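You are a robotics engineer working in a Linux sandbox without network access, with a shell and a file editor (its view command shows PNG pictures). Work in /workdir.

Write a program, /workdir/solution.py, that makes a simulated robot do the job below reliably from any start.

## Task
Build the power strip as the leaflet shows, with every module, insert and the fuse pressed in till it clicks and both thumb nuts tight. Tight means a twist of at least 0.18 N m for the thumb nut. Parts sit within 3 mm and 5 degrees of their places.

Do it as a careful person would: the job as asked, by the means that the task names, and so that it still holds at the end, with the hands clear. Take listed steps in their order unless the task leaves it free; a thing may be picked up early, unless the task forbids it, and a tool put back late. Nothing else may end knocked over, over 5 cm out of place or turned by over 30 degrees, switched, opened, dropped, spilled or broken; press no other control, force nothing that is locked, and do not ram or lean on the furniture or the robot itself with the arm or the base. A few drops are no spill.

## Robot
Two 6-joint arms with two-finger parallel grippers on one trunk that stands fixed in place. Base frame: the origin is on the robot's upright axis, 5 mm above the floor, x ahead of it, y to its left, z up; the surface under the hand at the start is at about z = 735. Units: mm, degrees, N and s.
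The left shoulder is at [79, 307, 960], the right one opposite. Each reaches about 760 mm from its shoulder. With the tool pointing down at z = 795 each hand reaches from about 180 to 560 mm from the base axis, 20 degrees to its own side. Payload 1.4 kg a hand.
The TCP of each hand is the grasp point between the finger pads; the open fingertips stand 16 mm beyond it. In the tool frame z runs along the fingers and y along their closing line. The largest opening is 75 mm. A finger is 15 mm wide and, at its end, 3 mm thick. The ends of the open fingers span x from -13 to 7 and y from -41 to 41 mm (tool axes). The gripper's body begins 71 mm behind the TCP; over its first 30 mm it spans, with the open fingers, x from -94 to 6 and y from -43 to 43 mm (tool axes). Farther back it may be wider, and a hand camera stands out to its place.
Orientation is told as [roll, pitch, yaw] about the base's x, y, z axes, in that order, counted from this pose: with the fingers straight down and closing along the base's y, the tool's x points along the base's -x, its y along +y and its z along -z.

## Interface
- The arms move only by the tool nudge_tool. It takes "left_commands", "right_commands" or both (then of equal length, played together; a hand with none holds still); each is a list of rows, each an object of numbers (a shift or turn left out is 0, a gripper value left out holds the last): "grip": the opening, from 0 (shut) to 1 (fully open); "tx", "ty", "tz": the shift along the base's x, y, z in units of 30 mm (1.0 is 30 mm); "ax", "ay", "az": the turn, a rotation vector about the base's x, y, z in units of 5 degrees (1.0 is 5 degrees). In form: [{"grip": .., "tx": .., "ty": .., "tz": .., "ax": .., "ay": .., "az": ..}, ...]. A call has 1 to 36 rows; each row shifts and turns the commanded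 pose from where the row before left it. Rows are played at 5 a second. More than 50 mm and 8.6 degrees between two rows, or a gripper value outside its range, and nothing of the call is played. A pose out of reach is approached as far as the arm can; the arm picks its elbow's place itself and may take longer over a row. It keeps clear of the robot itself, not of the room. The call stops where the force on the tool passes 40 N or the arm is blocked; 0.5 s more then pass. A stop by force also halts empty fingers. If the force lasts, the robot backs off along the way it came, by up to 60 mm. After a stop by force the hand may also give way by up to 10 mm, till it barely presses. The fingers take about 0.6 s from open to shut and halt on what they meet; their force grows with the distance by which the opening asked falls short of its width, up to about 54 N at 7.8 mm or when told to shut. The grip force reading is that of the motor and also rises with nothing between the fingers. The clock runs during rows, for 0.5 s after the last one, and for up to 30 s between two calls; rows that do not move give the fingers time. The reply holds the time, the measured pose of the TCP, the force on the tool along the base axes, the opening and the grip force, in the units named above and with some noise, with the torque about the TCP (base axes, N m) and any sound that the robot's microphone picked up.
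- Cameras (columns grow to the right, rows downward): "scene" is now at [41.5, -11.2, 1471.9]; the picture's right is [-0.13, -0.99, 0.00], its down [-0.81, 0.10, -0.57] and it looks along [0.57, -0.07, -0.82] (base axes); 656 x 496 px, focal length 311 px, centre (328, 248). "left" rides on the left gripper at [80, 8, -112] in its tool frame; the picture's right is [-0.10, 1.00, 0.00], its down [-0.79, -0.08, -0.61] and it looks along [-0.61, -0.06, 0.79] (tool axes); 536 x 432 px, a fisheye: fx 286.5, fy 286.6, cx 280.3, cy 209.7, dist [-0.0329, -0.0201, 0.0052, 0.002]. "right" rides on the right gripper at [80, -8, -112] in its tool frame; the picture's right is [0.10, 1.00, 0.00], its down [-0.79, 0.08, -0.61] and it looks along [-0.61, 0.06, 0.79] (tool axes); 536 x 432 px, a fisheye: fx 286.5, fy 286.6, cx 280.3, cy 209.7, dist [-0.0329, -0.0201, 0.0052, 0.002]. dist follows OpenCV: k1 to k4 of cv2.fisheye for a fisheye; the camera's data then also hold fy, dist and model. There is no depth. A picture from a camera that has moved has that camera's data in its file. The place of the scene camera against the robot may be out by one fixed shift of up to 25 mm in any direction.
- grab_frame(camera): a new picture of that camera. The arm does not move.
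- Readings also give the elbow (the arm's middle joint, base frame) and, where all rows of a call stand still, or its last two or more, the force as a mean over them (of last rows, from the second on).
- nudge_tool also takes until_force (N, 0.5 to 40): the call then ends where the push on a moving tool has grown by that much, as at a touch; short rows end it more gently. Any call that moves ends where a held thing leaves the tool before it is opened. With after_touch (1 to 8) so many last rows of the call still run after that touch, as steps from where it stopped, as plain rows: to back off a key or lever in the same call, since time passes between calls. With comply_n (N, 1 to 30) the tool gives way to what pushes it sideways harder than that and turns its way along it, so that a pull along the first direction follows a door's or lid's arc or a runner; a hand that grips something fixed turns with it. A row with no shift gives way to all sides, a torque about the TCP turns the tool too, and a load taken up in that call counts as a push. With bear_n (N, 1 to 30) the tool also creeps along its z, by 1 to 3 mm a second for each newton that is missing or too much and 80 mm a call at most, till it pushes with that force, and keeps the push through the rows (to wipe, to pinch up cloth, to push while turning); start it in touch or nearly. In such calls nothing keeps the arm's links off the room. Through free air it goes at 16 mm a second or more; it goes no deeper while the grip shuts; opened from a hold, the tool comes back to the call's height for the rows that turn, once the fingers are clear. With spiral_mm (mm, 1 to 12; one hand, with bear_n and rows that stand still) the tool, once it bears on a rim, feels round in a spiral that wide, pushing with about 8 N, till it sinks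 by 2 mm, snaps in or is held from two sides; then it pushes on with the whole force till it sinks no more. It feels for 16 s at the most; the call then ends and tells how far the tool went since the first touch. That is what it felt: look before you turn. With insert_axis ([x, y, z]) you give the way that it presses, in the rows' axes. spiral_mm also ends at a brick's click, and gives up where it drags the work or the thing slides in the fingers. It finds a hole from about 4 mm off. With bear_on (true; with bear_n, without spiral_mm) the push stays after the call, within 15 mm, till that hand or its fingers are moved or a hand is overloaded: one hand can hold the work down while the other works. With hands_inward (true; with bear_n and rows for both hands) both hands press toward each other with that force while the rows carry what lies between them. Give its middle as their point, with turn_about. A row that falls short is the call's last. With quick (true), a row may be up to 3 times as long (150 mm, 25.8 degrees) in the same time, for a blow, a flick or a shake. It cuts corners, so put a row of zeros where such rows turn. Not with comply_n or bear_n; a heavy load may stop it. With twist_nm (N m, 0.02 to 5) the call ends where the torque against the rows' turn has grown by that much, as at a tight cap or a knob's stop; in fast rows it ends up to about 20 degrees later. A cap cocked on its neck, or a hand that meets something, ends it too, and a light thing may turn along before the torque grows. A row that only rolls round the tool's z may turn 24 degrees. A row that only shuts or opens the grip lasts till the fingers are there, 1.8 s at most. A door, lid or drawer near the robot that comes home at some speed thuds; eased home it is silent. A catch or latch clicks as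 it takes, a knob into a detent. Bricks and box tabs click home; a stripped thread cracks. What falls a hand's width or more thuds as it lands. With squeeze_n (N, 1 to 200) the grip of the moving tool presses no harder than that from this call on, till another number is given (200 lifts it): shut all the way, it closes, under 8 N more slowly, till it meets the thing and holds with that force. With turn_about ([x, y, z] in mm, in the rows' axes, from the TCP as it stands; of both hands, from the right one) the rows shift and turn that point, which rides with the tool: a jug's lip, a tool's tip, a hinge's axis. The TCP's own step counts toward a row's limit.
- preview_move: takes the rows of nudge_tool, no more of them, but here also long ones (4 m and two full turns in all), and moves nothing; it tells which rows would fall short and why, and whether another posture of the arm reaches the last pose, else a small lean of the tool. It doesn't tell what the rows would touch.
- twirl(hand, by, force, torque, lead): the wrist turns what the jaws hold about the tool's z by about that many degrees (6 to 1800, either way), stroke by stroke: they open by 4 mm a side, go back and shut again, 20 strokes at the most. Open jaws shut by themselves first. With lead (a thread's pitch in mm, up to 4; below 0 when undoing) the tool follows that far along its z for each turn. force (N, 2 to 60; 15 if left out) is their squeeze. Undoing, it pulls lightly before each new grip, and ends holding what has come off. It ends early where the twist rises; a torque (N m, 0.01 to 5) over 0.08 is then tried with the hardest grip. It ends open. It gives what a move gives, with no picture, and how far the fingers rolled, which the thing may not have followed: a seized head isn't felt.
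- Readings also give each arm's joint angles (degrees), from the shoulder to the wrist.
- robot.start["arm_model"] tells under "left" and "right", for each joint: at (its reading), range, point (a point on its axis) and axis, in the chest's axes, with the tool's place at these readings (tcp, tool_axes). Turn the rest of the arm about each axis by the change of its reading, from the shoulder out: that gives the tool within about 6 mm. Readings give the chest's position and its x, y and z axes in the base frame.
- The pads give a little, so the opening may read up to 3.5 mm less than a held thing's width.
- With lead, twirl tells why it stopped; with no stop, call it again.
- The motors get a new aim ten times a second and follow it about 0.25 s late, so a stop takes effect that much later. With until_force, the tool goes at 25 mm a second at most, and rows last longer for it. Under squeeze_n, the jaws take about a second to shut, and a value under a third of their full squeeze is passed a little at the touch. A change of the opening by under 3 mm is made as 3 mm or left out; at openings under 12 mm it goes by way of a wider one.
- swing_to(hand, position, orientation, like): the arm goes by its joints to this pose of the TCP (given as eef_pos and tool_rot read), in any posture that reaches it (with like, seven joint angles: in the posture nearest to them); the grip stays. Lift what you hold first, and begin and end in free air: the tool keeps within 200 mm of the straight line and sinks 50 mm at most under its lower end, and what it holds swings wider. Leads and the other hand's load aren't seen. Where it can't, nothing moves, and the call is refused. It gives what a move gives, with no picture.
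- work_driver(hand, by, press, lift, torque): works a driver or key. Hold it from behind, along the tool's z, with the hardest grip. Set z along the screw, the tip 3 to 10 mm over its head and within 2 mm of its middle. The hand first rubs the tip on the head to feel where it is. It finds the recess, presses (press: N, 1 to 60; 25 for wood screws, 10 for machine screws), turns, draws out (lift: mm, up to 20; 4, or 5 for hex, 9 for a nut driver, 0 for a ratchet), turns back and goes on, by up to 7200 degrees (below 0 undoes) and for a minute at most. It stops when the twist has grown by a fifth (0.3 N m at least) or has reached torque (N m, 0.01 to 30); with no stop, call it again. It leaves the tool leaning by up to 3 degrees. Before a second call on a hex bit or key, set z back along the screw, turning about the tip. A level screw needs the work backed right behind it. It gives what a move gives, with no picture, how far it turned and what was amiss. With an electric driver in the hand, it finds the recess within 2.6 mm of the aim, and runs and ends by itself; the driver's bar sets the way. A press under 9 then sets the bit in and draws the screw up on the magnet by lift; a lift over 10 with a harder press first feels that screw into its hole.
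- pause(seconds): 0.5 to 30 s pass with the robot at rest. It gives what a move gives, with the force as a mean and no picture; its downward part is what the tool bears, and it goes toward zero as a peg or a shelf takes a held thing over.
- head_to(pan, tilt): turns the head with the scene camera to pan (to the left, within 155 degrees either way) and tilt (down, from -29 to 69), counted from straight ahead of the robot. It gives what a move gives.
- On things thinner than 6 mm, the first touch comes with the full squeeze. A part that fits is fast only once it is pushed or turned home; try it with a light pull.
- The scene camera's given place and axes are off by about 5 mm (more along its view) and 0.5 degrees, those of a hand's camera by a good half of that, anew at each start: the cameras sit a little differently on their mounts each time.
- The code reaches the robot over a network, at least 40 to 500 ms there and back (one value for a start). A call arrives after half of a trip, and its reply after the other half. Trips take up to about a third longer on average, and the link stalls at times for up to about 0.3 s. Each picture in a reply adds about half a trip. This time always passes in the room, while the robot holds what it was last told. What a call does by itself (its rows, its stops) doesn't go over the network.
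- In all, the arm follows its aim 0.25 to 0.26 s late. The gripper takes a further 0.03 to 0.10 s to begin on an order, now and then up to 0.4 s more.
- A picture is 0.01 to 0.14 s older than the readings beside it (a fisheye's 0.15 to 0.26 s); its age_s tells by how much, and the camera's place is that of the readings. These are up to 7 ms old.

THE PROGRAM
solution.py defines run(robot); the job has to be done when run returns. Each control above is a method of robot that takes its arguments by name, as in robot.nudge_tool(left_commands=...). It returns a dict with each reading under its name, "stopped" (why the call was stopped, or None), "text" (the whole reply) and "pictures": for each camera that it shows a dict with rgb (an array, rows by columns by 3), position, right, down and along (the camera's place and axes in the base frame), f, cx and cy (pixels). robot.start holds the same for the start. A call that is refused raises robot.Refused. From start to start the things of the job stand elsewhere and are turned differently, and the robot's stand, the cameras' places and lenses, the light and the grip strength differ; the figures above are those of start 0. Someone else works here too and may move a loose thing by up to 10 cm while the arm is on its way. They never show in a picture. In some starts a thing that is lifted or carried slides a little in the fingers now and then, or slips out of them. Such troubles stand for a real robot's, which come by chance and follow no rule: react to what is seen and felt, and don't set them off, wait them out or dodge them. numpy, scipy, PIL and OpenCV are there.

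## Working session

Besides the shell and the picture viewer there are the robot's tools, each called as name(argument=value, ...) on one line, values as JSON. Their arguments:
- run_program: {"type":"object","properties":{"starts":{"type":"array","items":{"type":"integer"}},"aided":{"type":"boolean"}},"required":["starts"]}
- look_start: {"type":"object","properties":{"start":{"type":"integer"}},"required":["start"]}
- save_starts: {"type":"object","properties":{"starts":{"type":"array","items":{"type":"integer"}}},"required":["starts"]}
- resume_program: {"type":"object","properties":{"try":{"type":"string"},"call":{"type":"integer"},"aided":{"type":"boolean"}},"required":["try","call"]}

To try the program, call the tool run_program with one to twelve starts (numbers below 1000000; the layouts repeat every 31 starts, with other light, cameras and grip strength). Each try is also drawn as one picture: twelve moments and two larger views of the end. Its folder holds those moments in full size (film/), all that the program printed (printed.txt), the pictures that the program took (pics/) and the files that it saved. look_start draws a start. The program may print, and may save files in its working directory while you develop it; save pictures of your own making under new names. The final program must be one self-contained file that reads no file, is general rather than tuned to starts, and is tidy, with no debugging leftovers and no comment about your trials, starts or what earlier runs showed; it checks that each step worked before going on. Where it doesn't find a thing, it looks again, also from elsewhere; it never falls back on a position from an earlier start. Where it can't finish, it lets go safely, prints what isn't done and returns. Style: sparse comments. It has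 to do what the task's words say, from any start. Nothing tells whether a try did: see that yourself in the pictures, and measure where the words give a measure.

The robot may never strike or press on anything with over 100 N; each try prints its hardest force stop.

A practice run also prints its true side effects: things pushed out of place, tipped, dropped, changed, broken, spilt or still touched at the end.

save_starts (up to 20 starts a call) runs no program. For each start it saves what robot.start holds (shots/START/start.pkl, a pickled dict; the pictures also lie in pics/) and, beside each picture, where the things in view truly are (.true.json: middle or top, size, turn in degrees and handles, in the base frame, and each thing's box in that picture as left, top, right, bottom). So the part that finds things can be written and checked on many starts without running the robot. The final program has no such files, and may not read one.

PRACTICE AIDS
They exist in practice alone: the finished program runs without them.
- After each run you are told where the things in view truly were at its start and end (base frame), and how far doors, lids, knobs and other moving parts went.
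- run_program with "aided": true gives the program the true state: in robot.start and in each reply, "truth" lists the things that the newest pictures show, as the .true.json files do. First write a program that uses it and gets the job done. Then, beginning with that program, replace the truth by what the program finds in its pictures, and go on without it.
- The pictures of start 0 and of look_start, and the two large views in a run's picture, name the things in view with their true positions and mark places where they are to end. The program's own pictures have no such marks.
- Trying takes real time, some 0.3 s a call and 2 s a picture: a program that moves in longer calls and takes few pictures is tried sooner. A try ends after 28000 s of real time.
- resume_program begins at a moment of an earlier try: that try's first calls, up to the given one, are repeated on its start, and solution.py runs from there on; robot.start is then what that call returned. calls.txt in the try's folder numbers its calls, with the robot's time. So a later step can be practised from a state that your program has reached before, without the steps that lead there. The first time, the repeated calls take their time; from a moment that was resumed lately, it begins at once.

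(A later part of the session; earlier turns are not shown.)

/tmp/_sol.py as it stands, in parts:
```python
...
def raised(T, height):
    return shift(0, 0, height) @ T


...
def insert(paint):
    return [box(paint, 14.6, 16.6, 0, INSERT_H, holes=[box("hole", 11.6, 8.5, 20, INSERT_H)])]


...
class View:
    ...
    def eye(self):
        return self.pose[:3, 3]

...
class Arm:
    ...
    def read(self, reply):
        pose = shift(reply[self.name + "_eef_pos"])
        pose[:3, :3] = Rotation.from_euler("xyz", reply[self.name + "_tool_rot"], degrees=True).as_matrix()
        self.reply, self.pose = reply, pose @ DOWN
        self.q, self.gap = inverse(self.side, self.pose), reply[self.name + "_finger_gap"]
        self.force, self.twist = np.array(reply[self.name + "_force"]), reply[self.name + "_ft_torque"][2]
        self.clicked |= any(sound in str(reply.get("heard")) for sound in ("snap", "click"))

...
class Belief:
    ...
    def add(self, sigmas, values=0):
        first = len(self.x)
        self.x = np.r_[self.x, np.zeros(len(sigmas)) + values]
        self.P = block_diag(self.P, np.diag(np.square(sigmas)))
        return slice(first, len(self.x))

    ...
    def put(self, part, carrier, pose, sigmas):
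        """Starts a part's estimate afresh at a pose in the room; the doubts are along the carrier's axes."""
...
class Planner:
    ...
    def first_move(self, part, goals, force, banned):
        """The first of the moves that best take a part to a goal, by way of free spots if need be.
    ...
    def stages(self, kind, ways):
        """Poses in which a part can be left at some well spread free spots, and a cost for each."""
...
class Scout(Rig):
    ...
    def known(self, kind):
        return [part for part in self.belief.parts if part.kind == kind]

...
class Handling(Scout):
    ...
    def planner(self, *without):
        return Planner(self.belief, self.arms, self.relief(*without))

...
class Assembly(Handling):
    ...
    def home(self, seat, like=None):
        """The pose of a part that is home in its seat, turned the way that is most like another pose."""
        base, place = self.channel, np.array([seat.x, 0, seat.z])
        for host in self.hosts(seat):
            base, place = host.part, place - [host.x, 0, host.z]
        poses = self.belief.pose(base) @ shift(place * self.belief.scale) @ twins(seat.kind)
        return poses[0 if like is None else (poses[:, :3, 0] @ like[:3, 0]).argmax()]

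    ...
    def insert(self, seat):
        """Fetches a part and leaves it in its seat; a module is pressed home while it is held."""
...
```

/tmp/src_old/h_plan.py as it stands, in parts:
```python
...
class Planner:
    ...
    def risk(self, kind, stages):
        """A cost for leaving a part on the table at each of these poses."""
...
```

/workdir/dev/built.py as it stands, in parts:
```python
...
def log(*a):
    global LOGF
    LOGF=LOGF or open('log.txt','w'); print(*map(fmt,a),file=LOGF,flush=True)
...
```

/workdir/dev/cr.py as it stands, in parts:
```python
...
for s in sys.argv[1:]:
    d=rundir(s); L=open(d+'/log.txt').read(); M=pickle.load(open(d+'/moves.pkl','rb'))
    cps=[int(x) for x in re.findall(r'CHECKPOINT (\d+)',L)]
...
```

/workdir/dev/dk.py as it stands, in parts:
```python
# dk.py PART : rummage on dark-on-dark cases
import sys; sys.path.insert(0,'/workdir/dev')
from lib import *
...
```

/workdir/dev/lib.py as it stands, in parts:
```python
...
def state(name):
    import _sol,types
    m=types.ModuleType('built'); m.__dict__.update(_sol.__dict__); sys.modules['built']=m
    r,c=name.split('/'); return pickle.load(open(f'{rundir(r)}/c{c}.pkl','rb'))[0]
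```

run_program(starts=[257,258,259,260,261,262,263,264,265,279,281,285])

```text
start 257: the program ran to its end; ended at 4649 s after 1424 calls; force stops 0; side effects: none; picture: runs/073_start257/film.png
truly, at the start (base frame, mm): module channel middle [463.0, 35.0, 757.0], turned -86.0 degrees; end block middle [642.0, 371.0, 746.0], turned 149.0 degrees; end block middle [280.0, -379.0, 746.0], turned -177.0 degrees; strip cover middle [324.0, -68.0, 741.0], turned -91.0 degrees; fuse module middle [565.0, -100.0, 748.0], turned -165.0 degrees; mains module middle [337.0, 425.0, 748.0], turned -94.0 degrees; mains module middle [589.0, -205.0, 748.0], turned 16.0 degrees; mains module middle [501.0, -349.0, 748.0], turned 104.0 degrees; charger module middle [266.0, 289.0, 748.0], turned 167.0 degrees; data module middle [543.0, 93.0, 748.0], turned -148.0 degrees; data insert middle [535.0, 157.0, 739.0], turned -10.0 degrees; data insert middle [207.0, 330.0, 739.0], turned 89.0 degrees; fuse carrier middle [402.0, -48.0, 739.0], turned 4.0 degrees; thumb nut middle [566.0, -38.0, 739.0], turned 104.0 degrees; thumb nut middle [408.0, -210.0, 739.0], turned 20.0 degrees; fuse block middle [350.0, -334.0, 752.0], turned -86.0 degrees
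truly, at the end (base frame, mm): module channel middle [461.0, 35.0, 757.0], turned -88.0 degrees; end block middle [467.0, -116.0, 751.0], turned 92.0 degrees; strip cover middle [461.0, 35.0, 760.0], turned -88.0 degrees; fuse module middle [457.0, 146.0, 754.0], turned -88.0 degrees; mains module middle [459.0, 102.0, 754.0], turned 92.0 degrees; mains module middle [460.0, 57.0, 754.0], turned 92.0 degrees; mains module middle [462.0, 13.0, 754.0], turned -88.0 degrees; charger module middle [464.0, -32.0, 754.0], turned 92.0 degrees; data module middle [466.0, -76.0, 754.0], turned -88.0 degrees; data insert middle [465.0, -66.0, 769.0], turned 92.0 degrees; data insert middle [466.0, -86.0, 769.0], turned -88.0 degrees; fuse carrier middle [457.0, 146.0, 767.0], turned 81.0 degrees; thumb nut middle [456.0, 185.0, 777.0], turned 70.0 degrees; thumb nut middle [467.0, -115.0, 777.0], turned 68.0 degrees; visiting cards middle [370.0, -533.0, 742.0], turned 10.0 degrees; fuse block middle [350.0, -334.0, 752.0], turned -86.0 degrees
blue insert: the right arm stopped short: stopped in row 5 (right hand): the held thing left the tool; the commanded pose is now the measured one
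blue insert: the blue insert lies otherwise than planned
blue insert: the right arm stopped short: stopped in row 12 (right hand): the held thing left the tool; the commanded pose is now the measured one
blue insert: the blue insert lies otherwise than planned
blue insert: the blue insert lies otherwise than planned
blue insert: the blue insert lies otherwise than planned
blue insert: the blue insert lies otherwise than planned
blue insert: the blue insert lies otherwise than planned
blue insert: the blue insert lies otherwise than planned
blue insert: the right arm stopped short: stopped in row 26 (right hand): the held thing left the tool; the commanded pose is now the measured one
blue insert: the blue insert isn't to be found
The power strip is built.

start 258: the program ran to its end; ended at 2832 s after 1087 calls; force stops 0; side effects: none; picture: runs/073_start258/film.png
truly, at the start (base frame, mm): module channel middle [513.0, 12.0, 762.0], turned -107.0 degrees; end block middle [640.0, 95.0, 750.0], turned -158.0 degrees; end block middle [293.0, -99.0, 750.0], turned 14.0 degrees; strip cover middle [395.0, -7.0, 746.0], turned -109.0 degrees; fuse module middle [314.0, -444.0, 753.0], turned 75.0 degrees; mains module middle [625.0, 224.0, 753.0], turned -133.0 degrees; mains module middle [391.0, -267.0, 753.0], turned 147.0 degrees; mains module middle [316.0, -277.0, 753.0], turned -23.0 degrees; charger module middle [500.0, 417.0, 753.0], turned -153.0 degrees; data module middle [443.0, 214.0, 753.0], turned 152.0 degrees; data insert middle [514.0, 241.0, 743.0], turned 112.0 degrees; data insert middle [748.0, 215.0, 743.0], turned 172.0 degrees; fuse carrier middle [538.0, -450.0, 744.0], turned -26.0 degrees; thumb nut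 middle [318.0, 18.0, 743.0], turned -120.0 degrees; thumb nut middle [273.0, -165.0, 743.0], turned -38.0 degrees; fuse block middle [307.0, -346.0, 745.0], turned -102.0 degrees
truly, at the end (base frame, mm): module channel middle [512.0, 13.0, 762.0], turned -107.0 degrees; end block middle [467.0, -131.0, 756.0], turned -107.0 degrees; strip cover middle [511.0, 12.0, 765.0], turned -107.0 degrees; fuse module middle [544.0, 119.0, 758.0], turned -107.0 degrees; mains module middle [531.0, 77.0, 759.0], turned 73.0 degrees; mains module middle [518.0, 34.0, 759.0], turned -107.0 degrees; mains module middle [505.0, -8.0, 758.0], turned 73.0 degrees; charger module middle [492.0, -51.0, 759.0], turned 73.0 degrees; data module middle [479.0, -94.0, 758.0], turned -107.0 degrees; data insert middle [482.0, -84.0, 774.0], turned 73.0 degrees; data insert middle [476.0, -103.0, 774.0], turned 73.0 degrees; fuse carrier middle [544.0, 119.0, 771.0], turned 147.0 degrees; thumb nut middle [556.0, 157.0, 781.0], turned -99.0 degrees; thumb nut middle [467.0, -131.0, 781.0], turned -98.0 degrees; visiting cards middle [270.0, -542.0, 747.0], turned -6.0 degrees; fuse block middle [307.0, -346.0, 745.0], turned -102.0 degrees
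end block: the left arm stopped short: stopped in row 11 (left hand): the held thing left the tool; the commanded pose is now the measured one
The power strip is built.

start 259: the program ran to its end; ended at 1998 s after 752 calls; force stops 0; side effects: none; picture: runs/073_start259/film.png
truly, at the start (base frame, mm): module channel middle [523.0, 68.0, 760.0], turned -92.0 degrees; end block middle [391.0, 360.0, 747.0], turned 110.0 degrees; end block middle [457.0, -189.0, 747.0], turned 97.0 degrees; strip cover middle [420.0, 76.0, 743.0], turned -99.0 degrees; fuse module middle [307.0, -179.0, 751.0], turned 111.0 degrees; mains module middle [353.0, 203.0, 751.0], turned -77.0 degrees; mains module middle [629.0, -236.0, 751.0], turned -64.0 degrees; mains module middle [666.0, -366.0, 751.0], turned -69.0 degrees; charger module middle [518.0, 453.0, 751.0], turned -118.0 degrees; data module middle [561.0, 335.0, 751.0], turned -3.0 degrees; data insert middle [599.0, 450.0, 740.0], turned -139.0 degrees; data insert middle [628.0, 308.0, 740.0], turned 32.0 degrees; fuse carrier middle [609.0, -41.0, 740.0], turned -29.0 degrees; thumb nut middle [322.0, -12.0, 740.0], turned 86.0 degrees; thumb nut middle [332.0, -98.0, 740.0], turned -137.0 degrees; fuse block middle [370.0, -271.0, 742.0], turned -97.0 degrees
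truly, at the end (base frame, mm): module channel middle [523.0, 68.0, 760.0], turned -92.0 degrees; end block middle [517.0, -99.0, 754.0], turned -92.0 degrees; strip cover middle [523.0, 67.0, 764.0], turned -92.0 degrees; fuse module middle [528.0, 191.0, 757.0], turned 88.0 degrees; mains module middle [526.0, 142.0, 757.0], turned -92.0 degrees; mains module middle [524.0, 92.0, 757.0], turned -92.0 degrees; mains module middle [522.0, 43.0, 757.0], turned -92.0 degrees; charger module middle [520.0, -6.0, 757.0], turned 88.0 degrees; data module middle [518.0, -55.0, 757.0], turned -92.0 degrees; data insert middle [519.0, -44.0, 774.0], turned -92.0 degrees; data insert middle [518.0, -67.0, 774.0], turned -92.0 degrees; fuse carrier middle [528.0, 191.0, 771.0], turned -129.0 degrees; thumb nut middle [529.0, 234.0, 782.0], turned 34.0 degrees; thumb nut middle [516.0, -98.0, 782.0], turned 67.0 degrees; visiting cards middle [352.0, -470.0, 742.0], turned -1.0 degrees; welcome box left lid wing middle [312.0, -683.0, 734.0], turned to 0.0 degrees (shut 90.0, open 0.0)
truly, parts that move: welcome box left lid wing turns from 90 (shut) to 0 (open) degrees: 0 at the start, 0 to 0 on the way, 0 at the end
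The power strip is built.

start 260: the program ran to its end; ended at 2742 s after 929 calls; force stops 0; side effects: none; picture: runs/073_start260/film.png
truly, at the start (base frame, mm): module channel middle [468.0, -87.0, 774.0], turned -103.0 degrees; end block middle [517.0, 251.0, 761.0], turned -6.0 degrees; end block middle [315.0, -418.0, 761.0], turned 147.0 degrees; strip cover middle [245.0, -166.0, 756.0], turned -108.0 degrees; fuse module middle [585.0, -419.0, 764.0], turned 122.0 degrees; mains module middle [682.0, 138.0, 764.0], turned 133.0 degrees; mains module middle [329.0, -331.0, 764.0], turned -49.0 degrees; mains module middle [492.0, -427.0, 764.0], turned -161.0 degrees; charger module middle [500.0, 142.0, 764.0], turned -61.0 degrees; data module middle [430.0, 210.0, 764.0], turned 113.0 degrees; data insert middle [330.0, 161.0, 753.0], turned -129.0 degrees; data insert middle [579.0, 124.0, 753.0], turned 79.0 degrees; fuse carrier middle [217.0, -497.0, 754.0], turned 118.0 degrees; thumb nut middle [301.0, 107.0, 753.0], turned 86.0 degrees; thumb nut middle [376.0, 4.0, 753.0], turned -180.0 degrees; fuse block middle [248.0, -405.0, 756.0], turned -103.0 degrees
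truly, at the end (base frame, mm): module channel middle [467.0, -87.0, 774.0], turned -104.0 degrees; end block middle [425.0, -252.0, 767.0], turned 76.0 degrees; strip cover middle [467.0, -88.0, 777.0], turned -104.0 degrees; fuse module middle [498.0, 34.0, 770.0], turned -104.0 degrees; mains module middle [461.0, -112.0, 770.0], turned -104.0 degrees; mains module middle [473.0, -63.0, 770.0], turned 76.0 degrees; mains module middle [485.0, -14.0, 770.0], turned -104.0 degrees; charger module middle [448.0, -160.0, 770.0], turned -104.0 degrees; data module middle [436.0, -209.0, 770.0], turned -104.0 degrees; data insert middle [439.0, -198.0, 788.0], turned -104.0 degrees; data insert middle [433.0, -220.0, 788.0], turned -105.0 degrees; fuse carrier middle [498.0, 34.0, 785.0], turned -141.0 degrees; thumb nut middle [509.0, 77.0, 796.0], turned -147.0 degrees; thumb nut middle [425.0, -251.0, 796.0], turned -60.0 degrees; fuse block middle [248.0, -405.0, 756.0], turned -103.0 degrees; visiting cards middle [206.0, -600.0, 755.0], turned -7.0 degrees
red module: the right arm stopped short: stopped in row 4 (right hand): the held thing left the tool; the commanded pose is now the measured one
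The power strip is built.

start 261: the program ran to its end; ended at 2052 s after 762 calls; force stops 0; side effects: none; picture: runs/073_start261/film.png
truly, at the start (base frame, mm): module channel middle [483.0, 43.0, 773.0], turned -89.0 degrees; end block middle [477.0, 405.0, 760.0], turned -130.0 degrees; end block middle [324.0, -56.0, 760.0], turned 27.0 degrees; strip cover middle [396.0, 39.0, 756.0], turned 88.0 degrees; fuse module middle [271.0, -303.0, 763.0], turned -84.0 degrees; mains module middle [281.0, 250.0, 763.0], turned 50.0 degrees; mains module middle [569.0, -434.0, 763.0], turned 79.0 degrees; mains module middle [319.0, -195.0, 763.0], turned -120.0 degrees; charger module middle [568.0, 148.0, 763.0], turned 111.0 degrees; data module middle [526.0, 305.0, 763.0], turned -131.0 degrees; data insert middle [453.0, 294.0, 753.0], turned -61.0 degrees; data insert middle [272.0, 89.0, 753.0], turned -98.0 degrees; fuse carrier middle [497.0, -201.0, 754.0], turned 134.0 degrees; thumb nut middle [330.0, -259.0, 753.0], turned 113.0 degrees; thumb nut middle [322.0, 44.0, 753.0], turned 34.0 degrees; fuse block middle [351.0, -320.0, 767.0], turned 91.0 degrees
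truly, at the end (base frame, mm): module channel middle [483.0, 43.0, 773.0], turned -89.0 degrees; end block middle [485.0, -117.0, 766.0], turned -89.0 degrees; strip cover middle [483.0, 43.0, 776.0], turned 91.0 degrees; fuse module middle [482.0, 161.0, 769.0], turned -90.0 degrees; mains module middle [482.0, 114.0, 769.0], turned -89.0 degrees; mains module middle [483.0, 66.0, 770.0], turned 91.0 degrees; mains module middle [483.0, 19.0, 770.0], turned -89.0 degrees; charger module middle [484.0, -28.0, 769.0], turned 91.0 degrees; data module middle [485.0, -75.0, 769.0], turned -89.0 degrees; data insert middle [485.0, -64.0, 786.0], turned -90.0 degrees; data insert middle [485.0, -86.0, 786.0], turned -89.0 degrees; fuse carrier middle [482.0, 161.0, 783.0], turned -128.0 degrees; thumb nut middle [485.0, -117.0, 793.0], turned 80.0 degrees; thumb nut middle [481.0, 202.0, 793.0], turned -58.0 degrees; visiting cards middle [361.0, -520.0, 755.0], turned 7.0 degrees; fuse block middle [351.0, -320.0, 767.0], turned 91.0 degrees
red module: the red module isn't where it should be
The power strip is built.

start 262: the program ran to its end; ended at 2905 s after 939 calls; force stops 0; side effects: none; picture: runs/073_start262/film.png
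truly, at the start (base frame, mm): module channel middle [473.0, -47.0, 763.0], turned -90.0 degrees; end block middle [236.0, 289.0, 750.0], turned 77.0 degrees; end block middle [469.0, -456.0, 750.0], turned 54.0 degrees; strip cover middle [302.0, -32.0, 746.0], turned -94.0 degrees; fuse module middle [228.0, -292.0, 753.0], turned -103.0 degrees; mains module middle [277.0, 374.0, 753.0], turned 5.0 degrees; mains module middle [484.0, -330.0, 753.0], turned 21.0 degrees; mains module middle [218.0, -113.0, 753.0], turned -104.0 degrees; charger module middle [344.0, 238.0, 753.0], turned 3.0 degrees; data module middle [473.0, 189.0, 753.0], turned -96.0 degrees; data insert middle [383.0, -56.0, 743.0], turned -87.0 degrees; data insert middle [515.0, 319.0, 743.0], turned -60.0 degrees; fuse carrier middle [252.0, -468.0, 743.0], turned -52.0 degrees; thumb nut middle [424.0, 303.0, 743.0], turned -121.0 degrees; thumb nut middle [238.0, 32.0, 743.0], turned 172.0 degrees; fuse block middle [276.0, -374.0, 745.0], turned -95.0 degrees
truly, at the end (base frame, mm): module channel middle [470.0, -45.0, 763.0], turned -91.0 degrees; end block middle [466.0, -205.0, 756.0], turned -92.0 degrees; strip cover middle [470.0, -46.0, 766.0], turned -91.0 degrees; fuse module middle [473.0, 73.0, 759.0], turned -92.0 degrees; mains module middle [472.0, 26.0, 760.0], turned -91.0 degrees; mains module middle [470.0, -21.0, 759.0], turned 88.0 degrees; mains module middle [469.0, -69.0, 759.0], turned 89.0 degrees; charger module middle [468.0, -116.0, 760.0], turned -91.0 degrees; data module middle [467.0, -163.0, 759.0], turned -92.0 degrees; data insert middle [467.0, -152.0, 776.0], turned -92.0 degrees; data insert middle [467.0, -174.0, 776.0], turned -91.0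 degrees; fuse carrier middle [473.0, 73.0, 773.0], turned -88.0 degrees; thumb nut middle [474.0, 115.0, 783.0], turned 81.0 degrees; thumb nut middle [466.0, -205.0, 783.0], turned -42.0 degrees; visiting cards middle [264.0, -574.0, 745.0], turned 1.0 degrees; fuse block middle [276.0, -374.0, 745.0], turned -95.0 degrees
fuse module: the fuse module isn't where it should be
cover: the cover isn't where it should be
cover: the cover isn't where it should be
cover: the cover isn't to be found
The power strip is built.

start 263: the program ran to its end; ended at 2069 s after 748 calls; force stops 0; side effects: none; picture: runs/073_start263/film.png
truly, at the start (base frame, mm): module channel middle [481.0, 46.0, 767.0], turned -96.0 degrees; end block middle [416.0, 438.0, 755.0], turned -75.0 degrees; end block middle [425.0, -189.0, 755.0], turned 27.0 degrees; strip cover middle [364.0, -10.0, 750.0], turned -97.0 degrees; fuse module middle [273.0, -70.0, 758.0], turned 121.0 degrees; mains module middle [578.0, 59.0, 758.0], turned -117.0 degrees; mains module middle [403.0, -366.0, 758.0], turned 146.0 degrees; mains module middle [513.0, -214.0, 758.0], turned 154.0 degrees; charger module middle [613.0, 338.0, 758.0], turned -180.0 degrees; data module middle [326.0, 457.0, 758.0], turned 1.0 degrees; data insert middle [478.0, 394.0, 747.0], turned 154.0 degrees; data insert middle [414.0, 256.0, 747.0], turned 158.0 degrees; fuse carrier middle [563.0, -69.0, 748.0], turned -74.0 degrees; thumb nut middle [449.0, 301.0, 747.0], turned -123.0 degrees; thumb nut middle [247.0, -216.0, 747.0], turned 30.0 degrees; fuse block middle [319.0, -326.0, 750.0], turned -96.0 degrees
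truly, at the end (base frame, mm): module channel middle [480.0, 45.0, 767.0], turned -97.0 degrees; end block middle [460.0, -118.0, 761.0], turned 83.0 degrees; strip cover middle [480.0, 45.0, 771.0], turned -97.0 degrees; fuse module middle [494.0, 166.0, 764.0], turned 83.0 degrees; mains module middle [477.0, 21.0, 764.0], turned -97.0 degrees; mains module middle [483.0, 69.0, 764.0], turned -97.0 degrees; mains module middle [488.0, 118.0, 764.0], turned -97.0 degrees; charger module middle [471.0, -27.0, 765.0], turned 83.0 degrees; data module middle [466.0, -76.0, 764.0], turned -97.0 degrees; data insert middle [467.0, -65.0, 781.0], turned 83.0 degrees; data insert middle [464.0, -87.0, 781.0], turned -97.0 degrees; fuse carrier middle [494.0, 166.0, 778.0], turned 70.0 degrees; thumb nut middle [499.0, 208.0, 789.0], turned 161.0 degrees; thumb nut middle [461.0, -118.0, 789.0], turned -56.0 degrees; visiting cards middle [303.0, -526.0, 749.0], turned 0.0 degrees; fuse block middle [319.0, -326.0, 750.0], turned -96.0 degrees
The power strip is built.

start 264: the program ran to its end; ended at 2472 s after 890 calls; force stops 0; side effects: none; picture: runs/073_start264/film.png
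truly, at the start (base frame, mm): module channel middle [520.0, -46.0, 769.0], turned -104.0 degrees; end block middle [740.0, 342.0, 756.0], turned 78.0 degrees; end block middle [276.0, -214.0, 756.0], turned -33.0 degrees; strip cover middle [410.0, -8.0, 751.0], turned -104.0 degrees; fuse module middle [643.0, -375.0, 759.0], turned -179.0 degrees; mains module middle [548.0, 313.0, 759.0], turned 89.0 degrees; mains module middle [547.0, -385.0, 759.0], turned -58.0 degrees; mains module middle [302.0, -444.0, 759.0], turned 171.0 degrees; charger module middle [756.0, 200.0, 759.0], turned 172.0 degrees; data module middle [351.0, 151.0, 759.0], turned -97.0 degrees; data insert middle [655.0, 158.0, 748.0], turned -18.0 degrees; data insert middle [579.0, 210.0, 748.0], turned -36.0 degrees; fuse carrier middle [508.0, -495.0, 748.0], turned -172.0 degrees; thumb nut middle [522.0, 212.0, 748.0], turned -51.0 degrees; thumb nut middle [327.0, 28.0, 748.0], turned 72.0 degrees; fuse block middle [329.0, -349.0, 750.0], turned -102.0 degrees
truly, at the end (base frame, mm): module channel middle [511.0, -43.0, 769.0], turned -100.0 degrees; end block middle [479.0, -215.0, 762.0], turned -100.0 degrees; strip cover middle [510.0, -43.0, 773.0], turned -100.0 degrees; fuse module middle [534.0, 84.0, 765.0], turned -100.0 degrees; mains module middle [524.0, 33.0, 765.0], turned 80.0 degrees; mains module middle [515.0, -18.0, 765.0], turned 80.0 degrees; mains module middle [506.0, -69.0, 766.0], turned -101.0 degrees; charger module middle [497.0, -119.0, 766.0], turned 80.0 degrees; data module middle [487.0, -170.0, 765.0], turned -100.0 degrees; data insert middle [490.0, -159.0, 783.0], turned -101.0 degrees; data insert middle [485.0, -182.0, 783.0], turned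 -101.0 degrees; fuse carrier middle [534.0, 84.0, 780.0], turned -134.0 degrees; thumb nut middle [479.0, -215.0, 792.0], turned 109.0 degrees; thumb nut middle [542.0, 128.0, 792.0], turned -84.0 degrees; visiting cards middle [294.0, -546.0, 767.0], turned -6.0 degrees; fuse block middle [329.0, -349.0, 750.0], turned -102.0 degrees
The power strip is built.

start 265: the program ran to its end; ended at 2289 s after 977 calls; force stops 0; side effects: none; picture: runs/073_start265/film.png
truly, at the start (base frame, mm): module channel middle [527.0, 267.0, 778.0], turned -74.0 degrees; end block middle [413.0, 562.0, 765.0], turned -108.0 degrees; end block middle [420.0, -83.0, 765.0], turned -13.0 degrees; strip cover middle [421.0, 278.0, 760.0], turned 104.0 degrees; fuse module middle [770.0, -111.0, 768.0], turned 16.0 degrees; mains module middle [400.0, 658.0, 768.0], turned -165.0 degrees; mains module middle [495.0, -214.0, 768.0], turned -63.0 degrees; mains module middle [683.0, 25.0, 768.0], turned 25.0 degrees; charger module middle [258.0, 597.0, 768.0], turned 145.0 degrees; data module middle [604.0, 373.0, 768.0], turned -87.0 degrees; data insert middle [475.0, 502.0, 757.0], turned -10.0 degrees; data insert middle [554.0, 510.0, 757.0], turned 6.0 degrees; fuse carrier middle [425.0, 17.0, 758.0], turned -85.0 degrees; thumb nut middle [287.0, 379.0, 757.0], turned -171.0 degrees; thumb nut middle [351.0, 298.0, 757.0], turned -133.0 degrees; visiting cards middle [543.0, -303.0, 759.0], turned 20.0 degrees
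truly, at the end (base frame, mm): module channel middle [526.0, 267.0, 778.0], turned -74.0 degrees; end block middle [572.0, 102.0, 771.0], turned -74.0 degrees; strip cover middle [526.0, 267.0, 781.0], turned 106.0 degrees; fuse module middle [492.0, 388.0, 774.0], turned -75.0 degrees; mains module middle [506.0, 339.0, 774.0], turned 106.0 degrees; mains module middle [519.0, 291.0, 774.0], turned 106.0 degrees; mains module middle [533.0, 242.0, 774.0], turned -74.0 degrees; charger module middle [547.0, 194.0, 774.0], turned 106.0 degrees; data module middle [560.0, 145.0, 774.0], turned -74.0 degrees; data insert middle [557.0, 156.0, 792.0], turned -75.0 degrees; data insert middle [563.0, 134.0, 792.0], turned 106.0 degrees; fuse carrier middle [492.0, 388.0, 789.0], turned -86.0 degrees; thumb nut middle [572.0, 103.0, 800.0], turned -162.0 degrees; thumb nut middle [480.0, 430.0, 800.0], turned 41.0 degrees; visiting cards middle [543.0, -303.0, 759.0], turned 20.0 degrees; welcome box left lid wing middle [579.0, -517.0, 751.0], turned to 0.0 degrees (shut 90.0, open 0.0)
truly, parts that move: welcome box left lid wing turns from 90 (shut) to 0 (open) degrees: 0 at the start, 0 to 0 on the way, 0 at the end
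white module: the right arm stopped short: stopped in row 12 (right hand): the held thing left the tool; the commanded pose is now the measured one
white module: the right arm stopped short: stopped in row 6 (right hand): the held thing left the tool; the commanded pose is now the measured one
nut: the nut isn't where it should be
The power strip is built.

start 279: the program ran to its end; ended at 2286 s after 904 calls; force stops 0; side effects: none; picture: runs/073_start279/film.png
truly, at the start (base frame, mm): module channel middle [518.0, -61.0, 763.0], turned 81.0 degrees; end block middle [716.0, 186.0, 750.0], turned 8.0 degrees; end block middle [457.0, -378.0, 750.0], turned -5.0 degrees; strip cover middle [396.0, -25.0, 745.0], turned 76.0 degrees; fuse module middle [567.0, -393.0, 753.0], turned -158.0 degrees; mains module middle [409.0, 356.0, 753.0], turned -162.0 degrees; mains module middle [437.0, -286.0, 753.0], turned -107.0 degrees; mains module middle [342.0, -509.0, 753.0], turned -78.0 degrees; charger module middle [537.0, 338.0, 753.0], turned -111.0 degrees; data module middle [429.0, 269.0, 753.0], turned 148.0 degrees; data insert middle [297.0, -103.0, 742.0], turned 119.0 degrees; data insert middle [540.0, 207.0, 742.0], turned -115.0 degrees; fuse carrier middle [461.0, -512.0, 743.0], turned -94.0 degrees; thumb nut middle [328.0, 1.0, 742.0], turned -17.0 degrees; thumb nut middle [347.0, -337.0, 742.0], turned -175.0 degrees; fuse block middle [336.0, -416.0, 745.0], turned -99.0 degrees
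truly, at the end (base frame, mm): module channel middle [517.0, -61.0, 763.0], turned 80.0 degrees; end block middle [545.0, 103.0, 756.0], turned -100.0 degrees; end block middle [490.0, -223.0, 756.0], turned -99.0 degrees; strip cover middle [517.0, -60.0, 766.0], turned 80.0 degrees; fuse module middle [497.0, -181.0, 759.0], turned -100.0 degrees; mains module middle [521.0, -37.0, 759.0], turned 80.0 degrees; mains module middle [513.0, -85.0, 759.0], turned 81.0 degrees; mains module middle [505.0, -133.0, 759.0], turned 81.0 degrees; charger module middle [529.0, 12.0, 759.0], turned 80.0 degrees; data module middle [537.0, 60.0, 759.0], turned 80.0 degrees; data insert middle [536.0, 49.0, 776.0], turned 80.0 degrees; data insert middle [539.0, 71.0, 776.0], turned 80.0 degrees; fuse carrier middle [497.0, -181.0, 773.0], turned -110.0 degrees; thumb nut middle [490.0, -223.0, 784.0], turned -11.0 degrees; thumb nut middle [545.0, 102.0, 784.0], turned -58.0 degrees; fuse block middle [336.0, -416.0, 745.0], turned -99.0 degrees
red module: the red module isn't where it should be
The power strip is built.

start 281: the program ran to its end; ended at 4885 s after 1059 calls; force stops 0; side effects: none; picture: runs/073_start281/film.png
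truly, at the start (base frame, mm): module channel middle [435.0, -65.0, 763.0], turned -92.0 degrees; end block middle [237.0, -70.0, 750.0], turned -121.0 degrees; end block middle [520.0, -215.0, 750.0], turned 8.0 degrees; strip cover middle [334.0, -71.0, 745.0], turned -92.0 degrees; fuse module middle [379.0, -460.0, 753.0], turned 89.0 degrees; mains module middle [416.0, 206.0, 753.0], turned 113.0 degrees; mains module middle [381.0, -365.0, 753.0], turned -127.0 degrees; mains module middle [574.0, -387.0, 753.0], turned -44.0 degrees; charger module middle [498.0, 366.0, 753.0], turned 141.0 degrees; data module middle [389.0, 335.0, 753.0], turned -58.0 degrees; data insert middle [520.0, 107.0, 741.0], turned -79.0 degrees; data insert middle [601.0, 238.0, 741.0], turned 22.0 degrees; fuse carrier middle [239.0, -279.0, 742.0], turned 123.0 degrees; thumb nut middle [513.0, -74.0, 741.0], turned 145.0 degrees; thumb nut middle [250.0, -221.0, 741.0], turned -104.0 degrees; fuse block middle [287.0, -398.0, 744.0], turned -93.0 degrees
truly, at the end (base frame, mm): module channel middle [435.0, -65.0, 763.0], turned -92.0 degrees; end block middle [441.0, 110.0, 756.0], turned -91.0 degrees; end block middle [430.0, -240.0, 756.0], turned -92.0 degrees; strip cover middle [437.0, -23.0, 785.0], turned -92.0 degrees; fuse module middle [440.0, 65.0, 759.0], turned -92.0 degrees; mains module middle [438.0, 13.0, 759.0], turned 88.0 degrees; mains module middle [436.0, -39.0, 759.0], turned -92.0 degrees; mains module middle [435.0, -91.0, 759.0], turned 88.0 degrees; charger module middle [433.0, -143.0, 759.0], turned 88.0 degrees; data module middle [431.0, -194.0, 759.0], turned -92.0 degrees; data insert middle [431.0, -206.0, 777.0], turned -92.0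 degrees; fuse carrier middle [440.0, 65.0, 774.0], turned -51.0 degrees; thumb nut middle [513.0, -74.0, 741.0], turned 145.0 degrees; thumb nut middle [250.0, -221.0, 741.0], turned -104.0 degrees; fuse block middle [287.0, -398.0, 744.0], turned -93.0 degrees; visiting cards middle [283.0, -598.0, 744.0], turned 3.0 degrees
truly, parts that move: welcome box lid flap turns from 90 (shut) to 0 (open) degrees: 0 at the start, 0 to 0 on the way, 0 at the end; welcome box left lid wing turns from 90 (shut) to 0 (open) degrees: 0 at the start, 0 to 0 on the way, 0 at the end; welcome box right lid wing turns from 90 (shut) to 0 (open) degrees: 0 at the start, 0 to 0 on the way, 0 at the end
red module: the right arm stopped short: stopped in row 6 (right hand): the held thing left the tool; the commanded pose is now the measured one
data module: the data module lies otherwise than planned
cover: the right arm stopped short: stopped in row 8 (right hand): the held thing left the tool; the commanded pose is now the measured one
cover: no hand can reach the cover
cover: no hand can reach the cover
cover: the cover doesn't sit in its place
cover: no hand can reach the cover
cover: the cover isn't to be found
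cover: no hand can reach the cover
cover: no hand can reach the cover
cover: the cover isn't to be found
cover: no hand can reach the cover
cover: no hand can reach the cover
cover: the cover isn't to be found
Giving up: the cover isn't to be found
Not done: cover, nut, nut

start 285: the program ran to its end; ended at 2004 s after 779 calls; force stops 1, the hardest at 40 N; side effects: none; picture: runs/073_start285/film.png
truly, at the start (base frame, mm): module channel middle [455.0, 3.0, 760.0], turned -95.0 degrees; end block middle [461.0, 231.0, 749.0], turned -178.0 degrees; end block middle [471.0, -257.0, 749.0], turned 101.0 degrees; strip cover middle [313.0, -63.0, 744.0], turned -90.0 degrees; fuse module middle [238.0, -37.0, 751.0], turned 172.0 degrees; mains module middle [372.0, 334.0, 751.0], turned -58.0 degrees; mains module middle [458.0, -348.0, 751.0], turned -47.0 degrees; mains module middle [379.0, -459.0, 751.0], turned -20.0 degrees; charger module middle [293.0, 295.0, 751.0], turned -176.0 degrees; data module middle [701.0, 297.0, 751.0], turned -152.0 degrees; data insert middle [446.0, 350.0, 741.0], turned 161.0 degrees; data insert middle [393.0, 219.0, 741.0], turned 11.0 degrees; fuse carrier middle [633.0, -366.0, 742.0], turned -109.0 degrees; thumb nut middle [256.0, -128.0, 741.0], turned -97.0 degrees; thumb nut middle [335.0, 223.0, 741.0], turned 22.0 degrees; fuse block middle [337.0, -346.0, 744.0], turned -89.0 degrees
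truly, at the end (base frame, mm): module channel middle [456.0, 3.0, 760.0], turned -96.0 degrees; end block middle [441.0, -149.0, 754.0], turned -96.0 degrees; strip cover middle [457.0, 4.0, 763.0], turned -96.0 degrees; fuse module middle [468.0, 116.0, 757.0], turned 85.0 degrees; mains module middle [463.0, 71.0, 757.0], turned -96.0 degrees; mains module middle [459.0, 26.0, 757.0], turned 84.0 degrees; mains module middle [454.0, -19.0, 757.0], turned 84.0 degrees; charger module middle [450.0, -65.0, 757.0], turned -96.0 degrees; data module middle [445.0, -110.0, 757.0], turned -96.0 degrees; data insert middle [446.0, -99.0, 773.0], turned -96.0 degrees; data insert middle [444.0, -120.0, 773.0], turned -95.0 degrees; fuse carrier middle [468.0, 116.0, 770.0], turned -99.0 degrees; thumb nut middle [441.0, -149.0, 780.0], turned -9.0 degrees; thumb nut middle [472.0, 156.0, 780.0], turned 155.0 degrees; visiting cards middle [346.0, -545.0, 761.0], turned 7.0 degrees; fuse block middle [337.0, -346.0, 744.0], turned -89.0 degrees
charger: the charger lies otherwise than planned
data module: something is in the way of the data module
The power strip is built.
```

```bash
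cd /workdir; ls runs/073_start281 | head; ls runs/073_start281/pics | wc -l; grep -n -i "left the tool\|force" runs/073_start281/calls.txt | cut -c1-200 | head; head -5 runs/073_start281/calls.txt | cut -c1-200; grep -n -i "stop" runs/073_start285/calls.txt | cut -c1-250 | head;  grep -n -i "stop" runs/073_start257/calls.txt | cut -c1-250 | head
```

```text
calls.txt
film
film.png
pics
printed.txt
solution.py
562
1 1.9 s nudge_tool
2 2.7 s swing_to
3 5.2 s nudge_tool
4 6.0 s swing_to
5 7.1 s head_to
```

View /workdir/runs/073_start281/film.png

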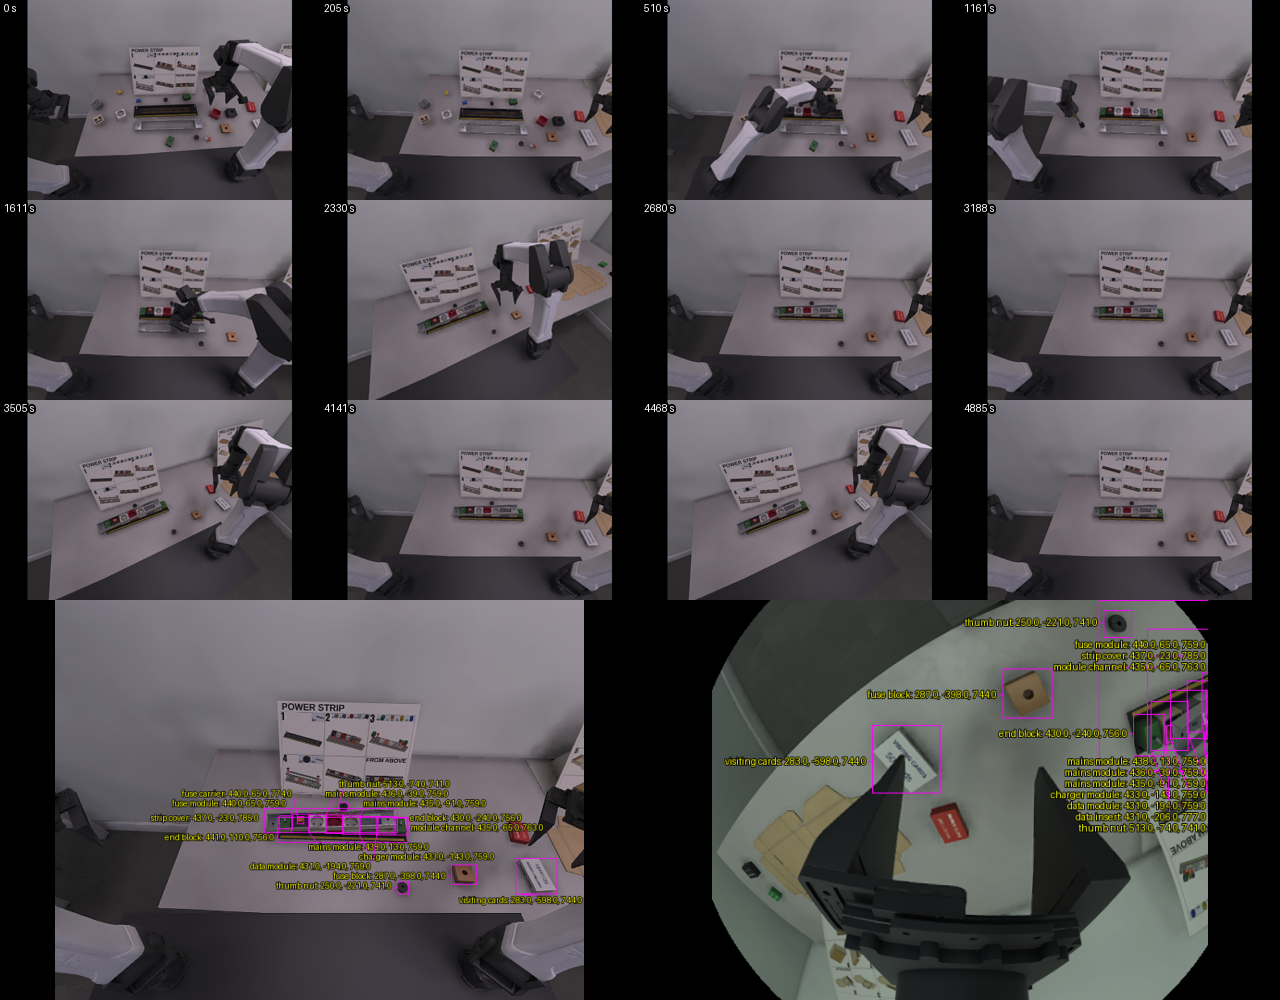

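```bash
cd /workdir && grep grab runs/073_start281/calls.txt | awk '{printf "%d:%s@%d ", NR,$1,$2}' | tr ' ' '\n' | awk -F@ '$2>1500 && $2<2750' | tr '\n' ' '; echo; ls runs/073_start281/pics | grep png | sed -n '1,8p;100,104p' | tr '\n' ' '; cat runs/073_start281/pics/$(ls runs/073_start281/pics | grep json | sed -n 110p) | tr -d ' \n' | cut -c1-600
```

```text
106:547@1535 107:549@1547 108:552@1567 109:560@1601 110:562@1611 111:566@1625 112:573@1642 113:577@1651 114:601@1701 115:605@1732 116:607@1746 117:614@1768 118:617@1777 119:625@1808 120:627@1835 121:629@1851 122:636@1875 123:639@1886 124:641@1911 125:645@1938 126:647@1943 127:651@1964 128:654@1986 129:656@2011 130:658@2027 131:660@2050 132:663@2079 133:668@2111 134:670@2136 135:674@2160 136:676@2166 137:678@2182 138:682@2201 139:684@2206 140:688@2225 141:692@2244 142:694@2262 143:696@2278 144:698@2297 145:701@2316 146:703@2329 147:705@2348 148:707@2372 149:709@2395 150:711@2422 151:714@2455 152:717@2475 153:722@2505 154:725@2534 155:727@2554 156:729@2570 157:731@2590 158:733@2608 159:735@2627 160:738@2654 161:745@2679 162:747@2680 163:749@2684 164:753@2703 165:755@2719 166:757@2738 
000_left.png 000_right.png 000_scene.png 007_scene.png 011_left.png 017_left.png 021_left.png 025_left.png 311_left.png 316_right.png 323_right.png 331_right.png 334_right.png {"position":[417.9,-162.8,936.7],"right":[0.9955,0.0248,0.0909],"down":[-0.0346,-0.8009,0.5976],"along":[0.0876,-0.5982,-0.7966],"f":286.5,"cx":280.3,"cy":209.7,"fy":286.6,"dist":[-0.0329,-0.0201,0.0052,0.002],"model":"fisheye","age_s":0.214}
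```

```bash
cd /workdir && cmp solution.py dev/sol_v2.py && cat > /tmp/m1.py <<'EOF'
import sys,glob,cv2,numpy as np
d=sys.argv[1]; fs=sorted([f for f in glob.glob(d+'/pics/*.png') if not f.split('/')[-1].startswith('000')],key=lambda f:int(f.split('/')[-1].split('_')[0]))
calls=[int(l.split()[0]) for l in open(d+'/calls.txt') if 'grab' in l]; print(len(fs),len(calls))
ims=[]
for c in map(int,sys.argv[2:]):
    f=fs[calls.index(c)]; im=cv2.imread(f)
    if 'scene' not in f: im=im[::-1,::-1]
    im=cv2.resize((255*(im/255.)**.7).astype('uint8'),(402,324)); cv2.putText(im,f'{c} '+f.split('/')[-1],(3,14),0,.45,(0,255,255),1); ims.append(im)
while len(ims)%4: ims.append(ims[0]*0)
cv2.imwrite('/tmp/a.png',np.vstack([np.hstack(ims[i:i+4]) for i in range(0,len(ims),4)]))
EOF
python3 /tmp/m1.py runs/073_start281 562 566 573 577 601 605 607 614 617 625 627 629
```

```text
278 278
```

View /tmp/a.png

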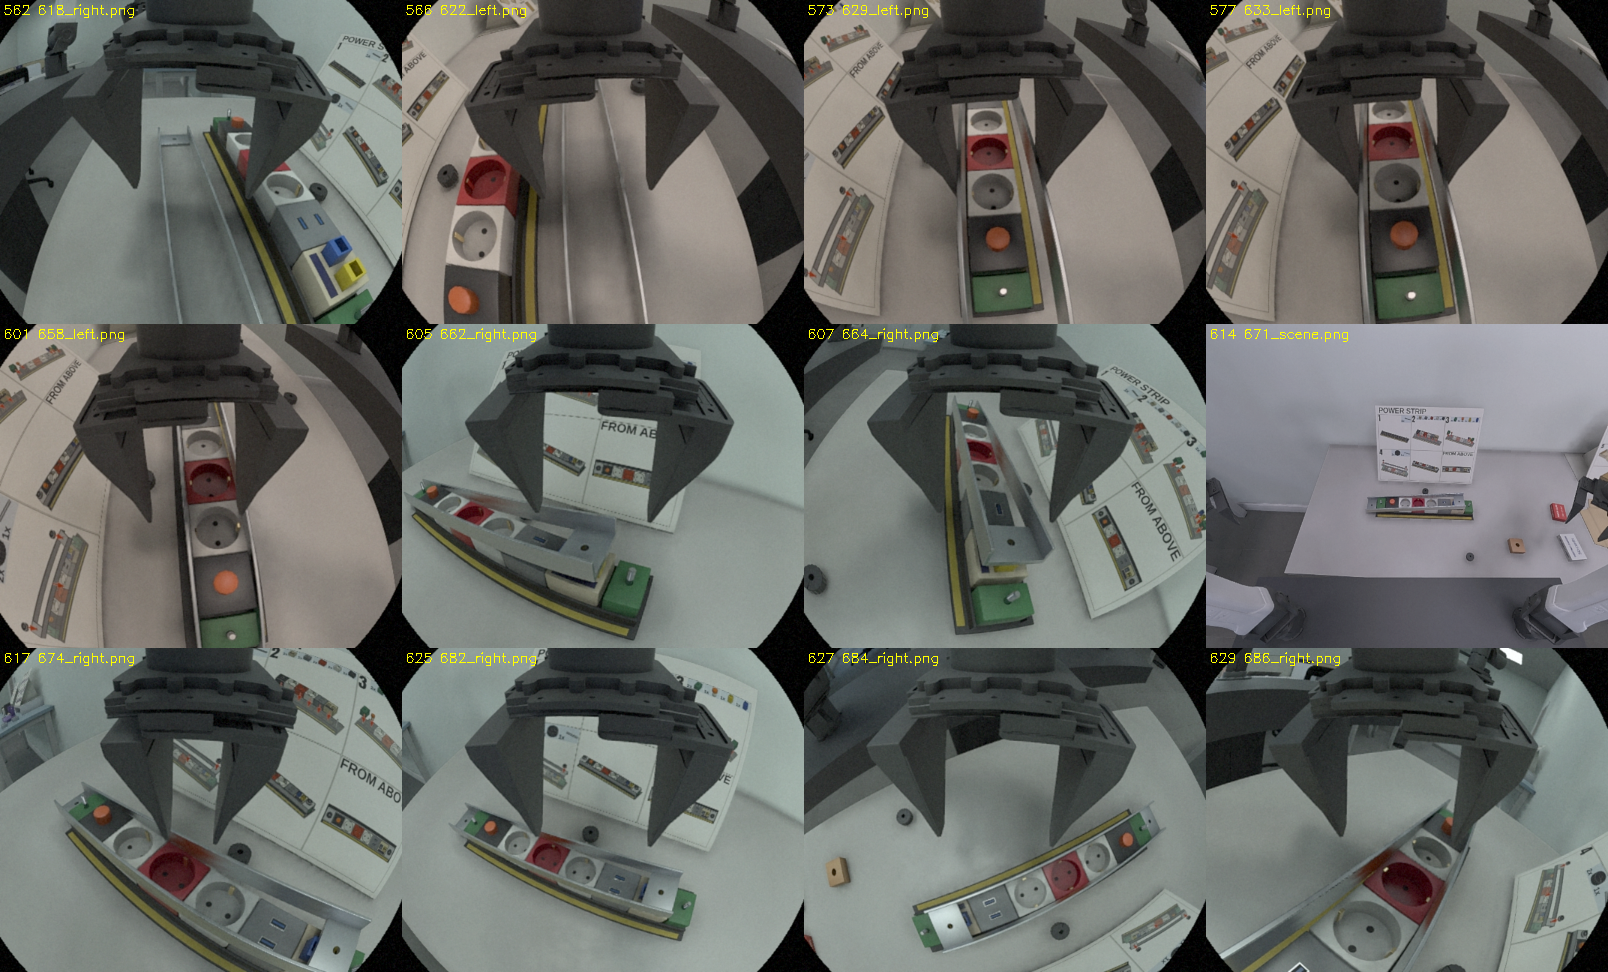

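```bash
cd /workdir && export OMP_NUM_THREADS=1 && cat > /tmp/t16.py <<'EOF'
import sys,re; sys.path.insert(0,'/workdir/dev')
from lib import *
seen=set()
for d in sorted(glob.glob('/workdir/runs/06[014]_start*')+glob.glob('/workdir/runs/07[12]_start*'))[::-1]:
    r=d.split('/')[-1].replace('start',''); L=open(d+'/log.txt').read(); lay=int(r.split('_')[1])%31
    m=re.search(r'CHECKPOINT (\d+) yellow insert',L)
    if not m or lay in seen or r=='072_254': continue
    seen.add(lay); j=state(f'{r}/{m[1]}'); B=j.belief; c=j.known('cover')[0]; s=j.seats[11]
    B.put(c,None,raised(j.home(s),15),[2,2,3,3,3,3]); c.fallen=True
    pl=j.planner(c); st,risk=pl.stages('cover',[np.eye(4)]); t=time.time()
    mv=pl.first_move(c,[(j.home(s),0)],5,[])
    print(r,lay,'stages ok',(risk<np.inf).sum(),'min %.1f'%risk.min(),'move %.1f'%mv.cost,mv.final,np.round(mv.target[:2,3]),'%.0fs'%(time.time()-t),flush=True)
EOF
grep -m2 CHECKPOINT runs/072_start246/log.txt; timeout 280 python3 /tmp/t16.py
```

```text
== CHECKPOINT 88 survey 498s cpu 93
== CHECKPOINT 137 fuse module 599s cpu 99
072_274 26 stages ok 0 min inf move inf True [397. 289.] 3s
072_256 8 stages ok 0 min inf move inf True [477. -62.] 3s
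072_255 7 stages ok 6 min 1.9 move 15.7 False [ 380. -150.] 3s
072_253 5 stages ok 2 min 2.8 move 20.9 False [590.  40.] 2s
072_252 4 stages ok 0 min inf move inf True [550. 124.] 2s
072_251 3 stages ok 2 min 2.5 move 17.5 False [540. 440.] 2s
072_249 1 stages ok 0 min inf move inf True [503. 111.] 3s
072_248 0 stages ok 0 min inf move inf True [516. -60.] 3s
072_247 30 stages ok 4 min 2.4 move 16.0 False [390.  90.] 3s
072_246 29 stages ok 0 min inf move inf True [522.  62.] 3s
071_245 28 stages ok 0 min inf move inf True [474. -49.] 3s
071_244 27 stages ok 0 min inf move inf True [443. 142.] 3s
071_242 25 stages ok 0 min inf move inf True [425. -34.] 3s
071_241 24 stages ok 0 min inf move inf True [564. -34.] 3s
071_240 23 stages ok 0 min inf move inf True [ 550. -157.] 3s
071_239 22 stages ok 0 min inf move inf True [485. 119.] 2s
071_238 21 stages ok 0 min inf move inf True [490.  97.] 3s
071_237 20 stages ok 12 min 1.0 move 14.5 False [ 550. -280.] 2s
071_236 19 stages ok 0 min inf move inf True [502.  71.] 3s
071_235 18 stages ok 4 min 1.5 move 14.9 False [380.  70.] 3s
071_234 17 stages ok 4 min 1.7 move 17.2 False [570. -40.] 2s
064_195 9 stages ok 6 min 2.4 move 16.2 False [280.  10.] 3s
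061_188 2 stages ok 0 min inf move inf True [436. -63.] 3s
060_171 16 stages ok 4 min 2.4 move 20.6 False [ 590. -130.] 2s
060_170 15 stages ok 0 min inf move inf True [487.  44.] 3s
060_169 14 stages ok 8 min 0.3 move 13.7 False [ 380. -150.] 3s
060_168 13 stages ok 2 min 2.8 move 17.4 False [ 560. -210.] 3s
060_167 12 stages ok 2 min 2.6 move 15.8 False [ 360. -320.] 3s
060_166 11 stages ok 2 min 2.8 move inf True [524.  68.] 2s
```

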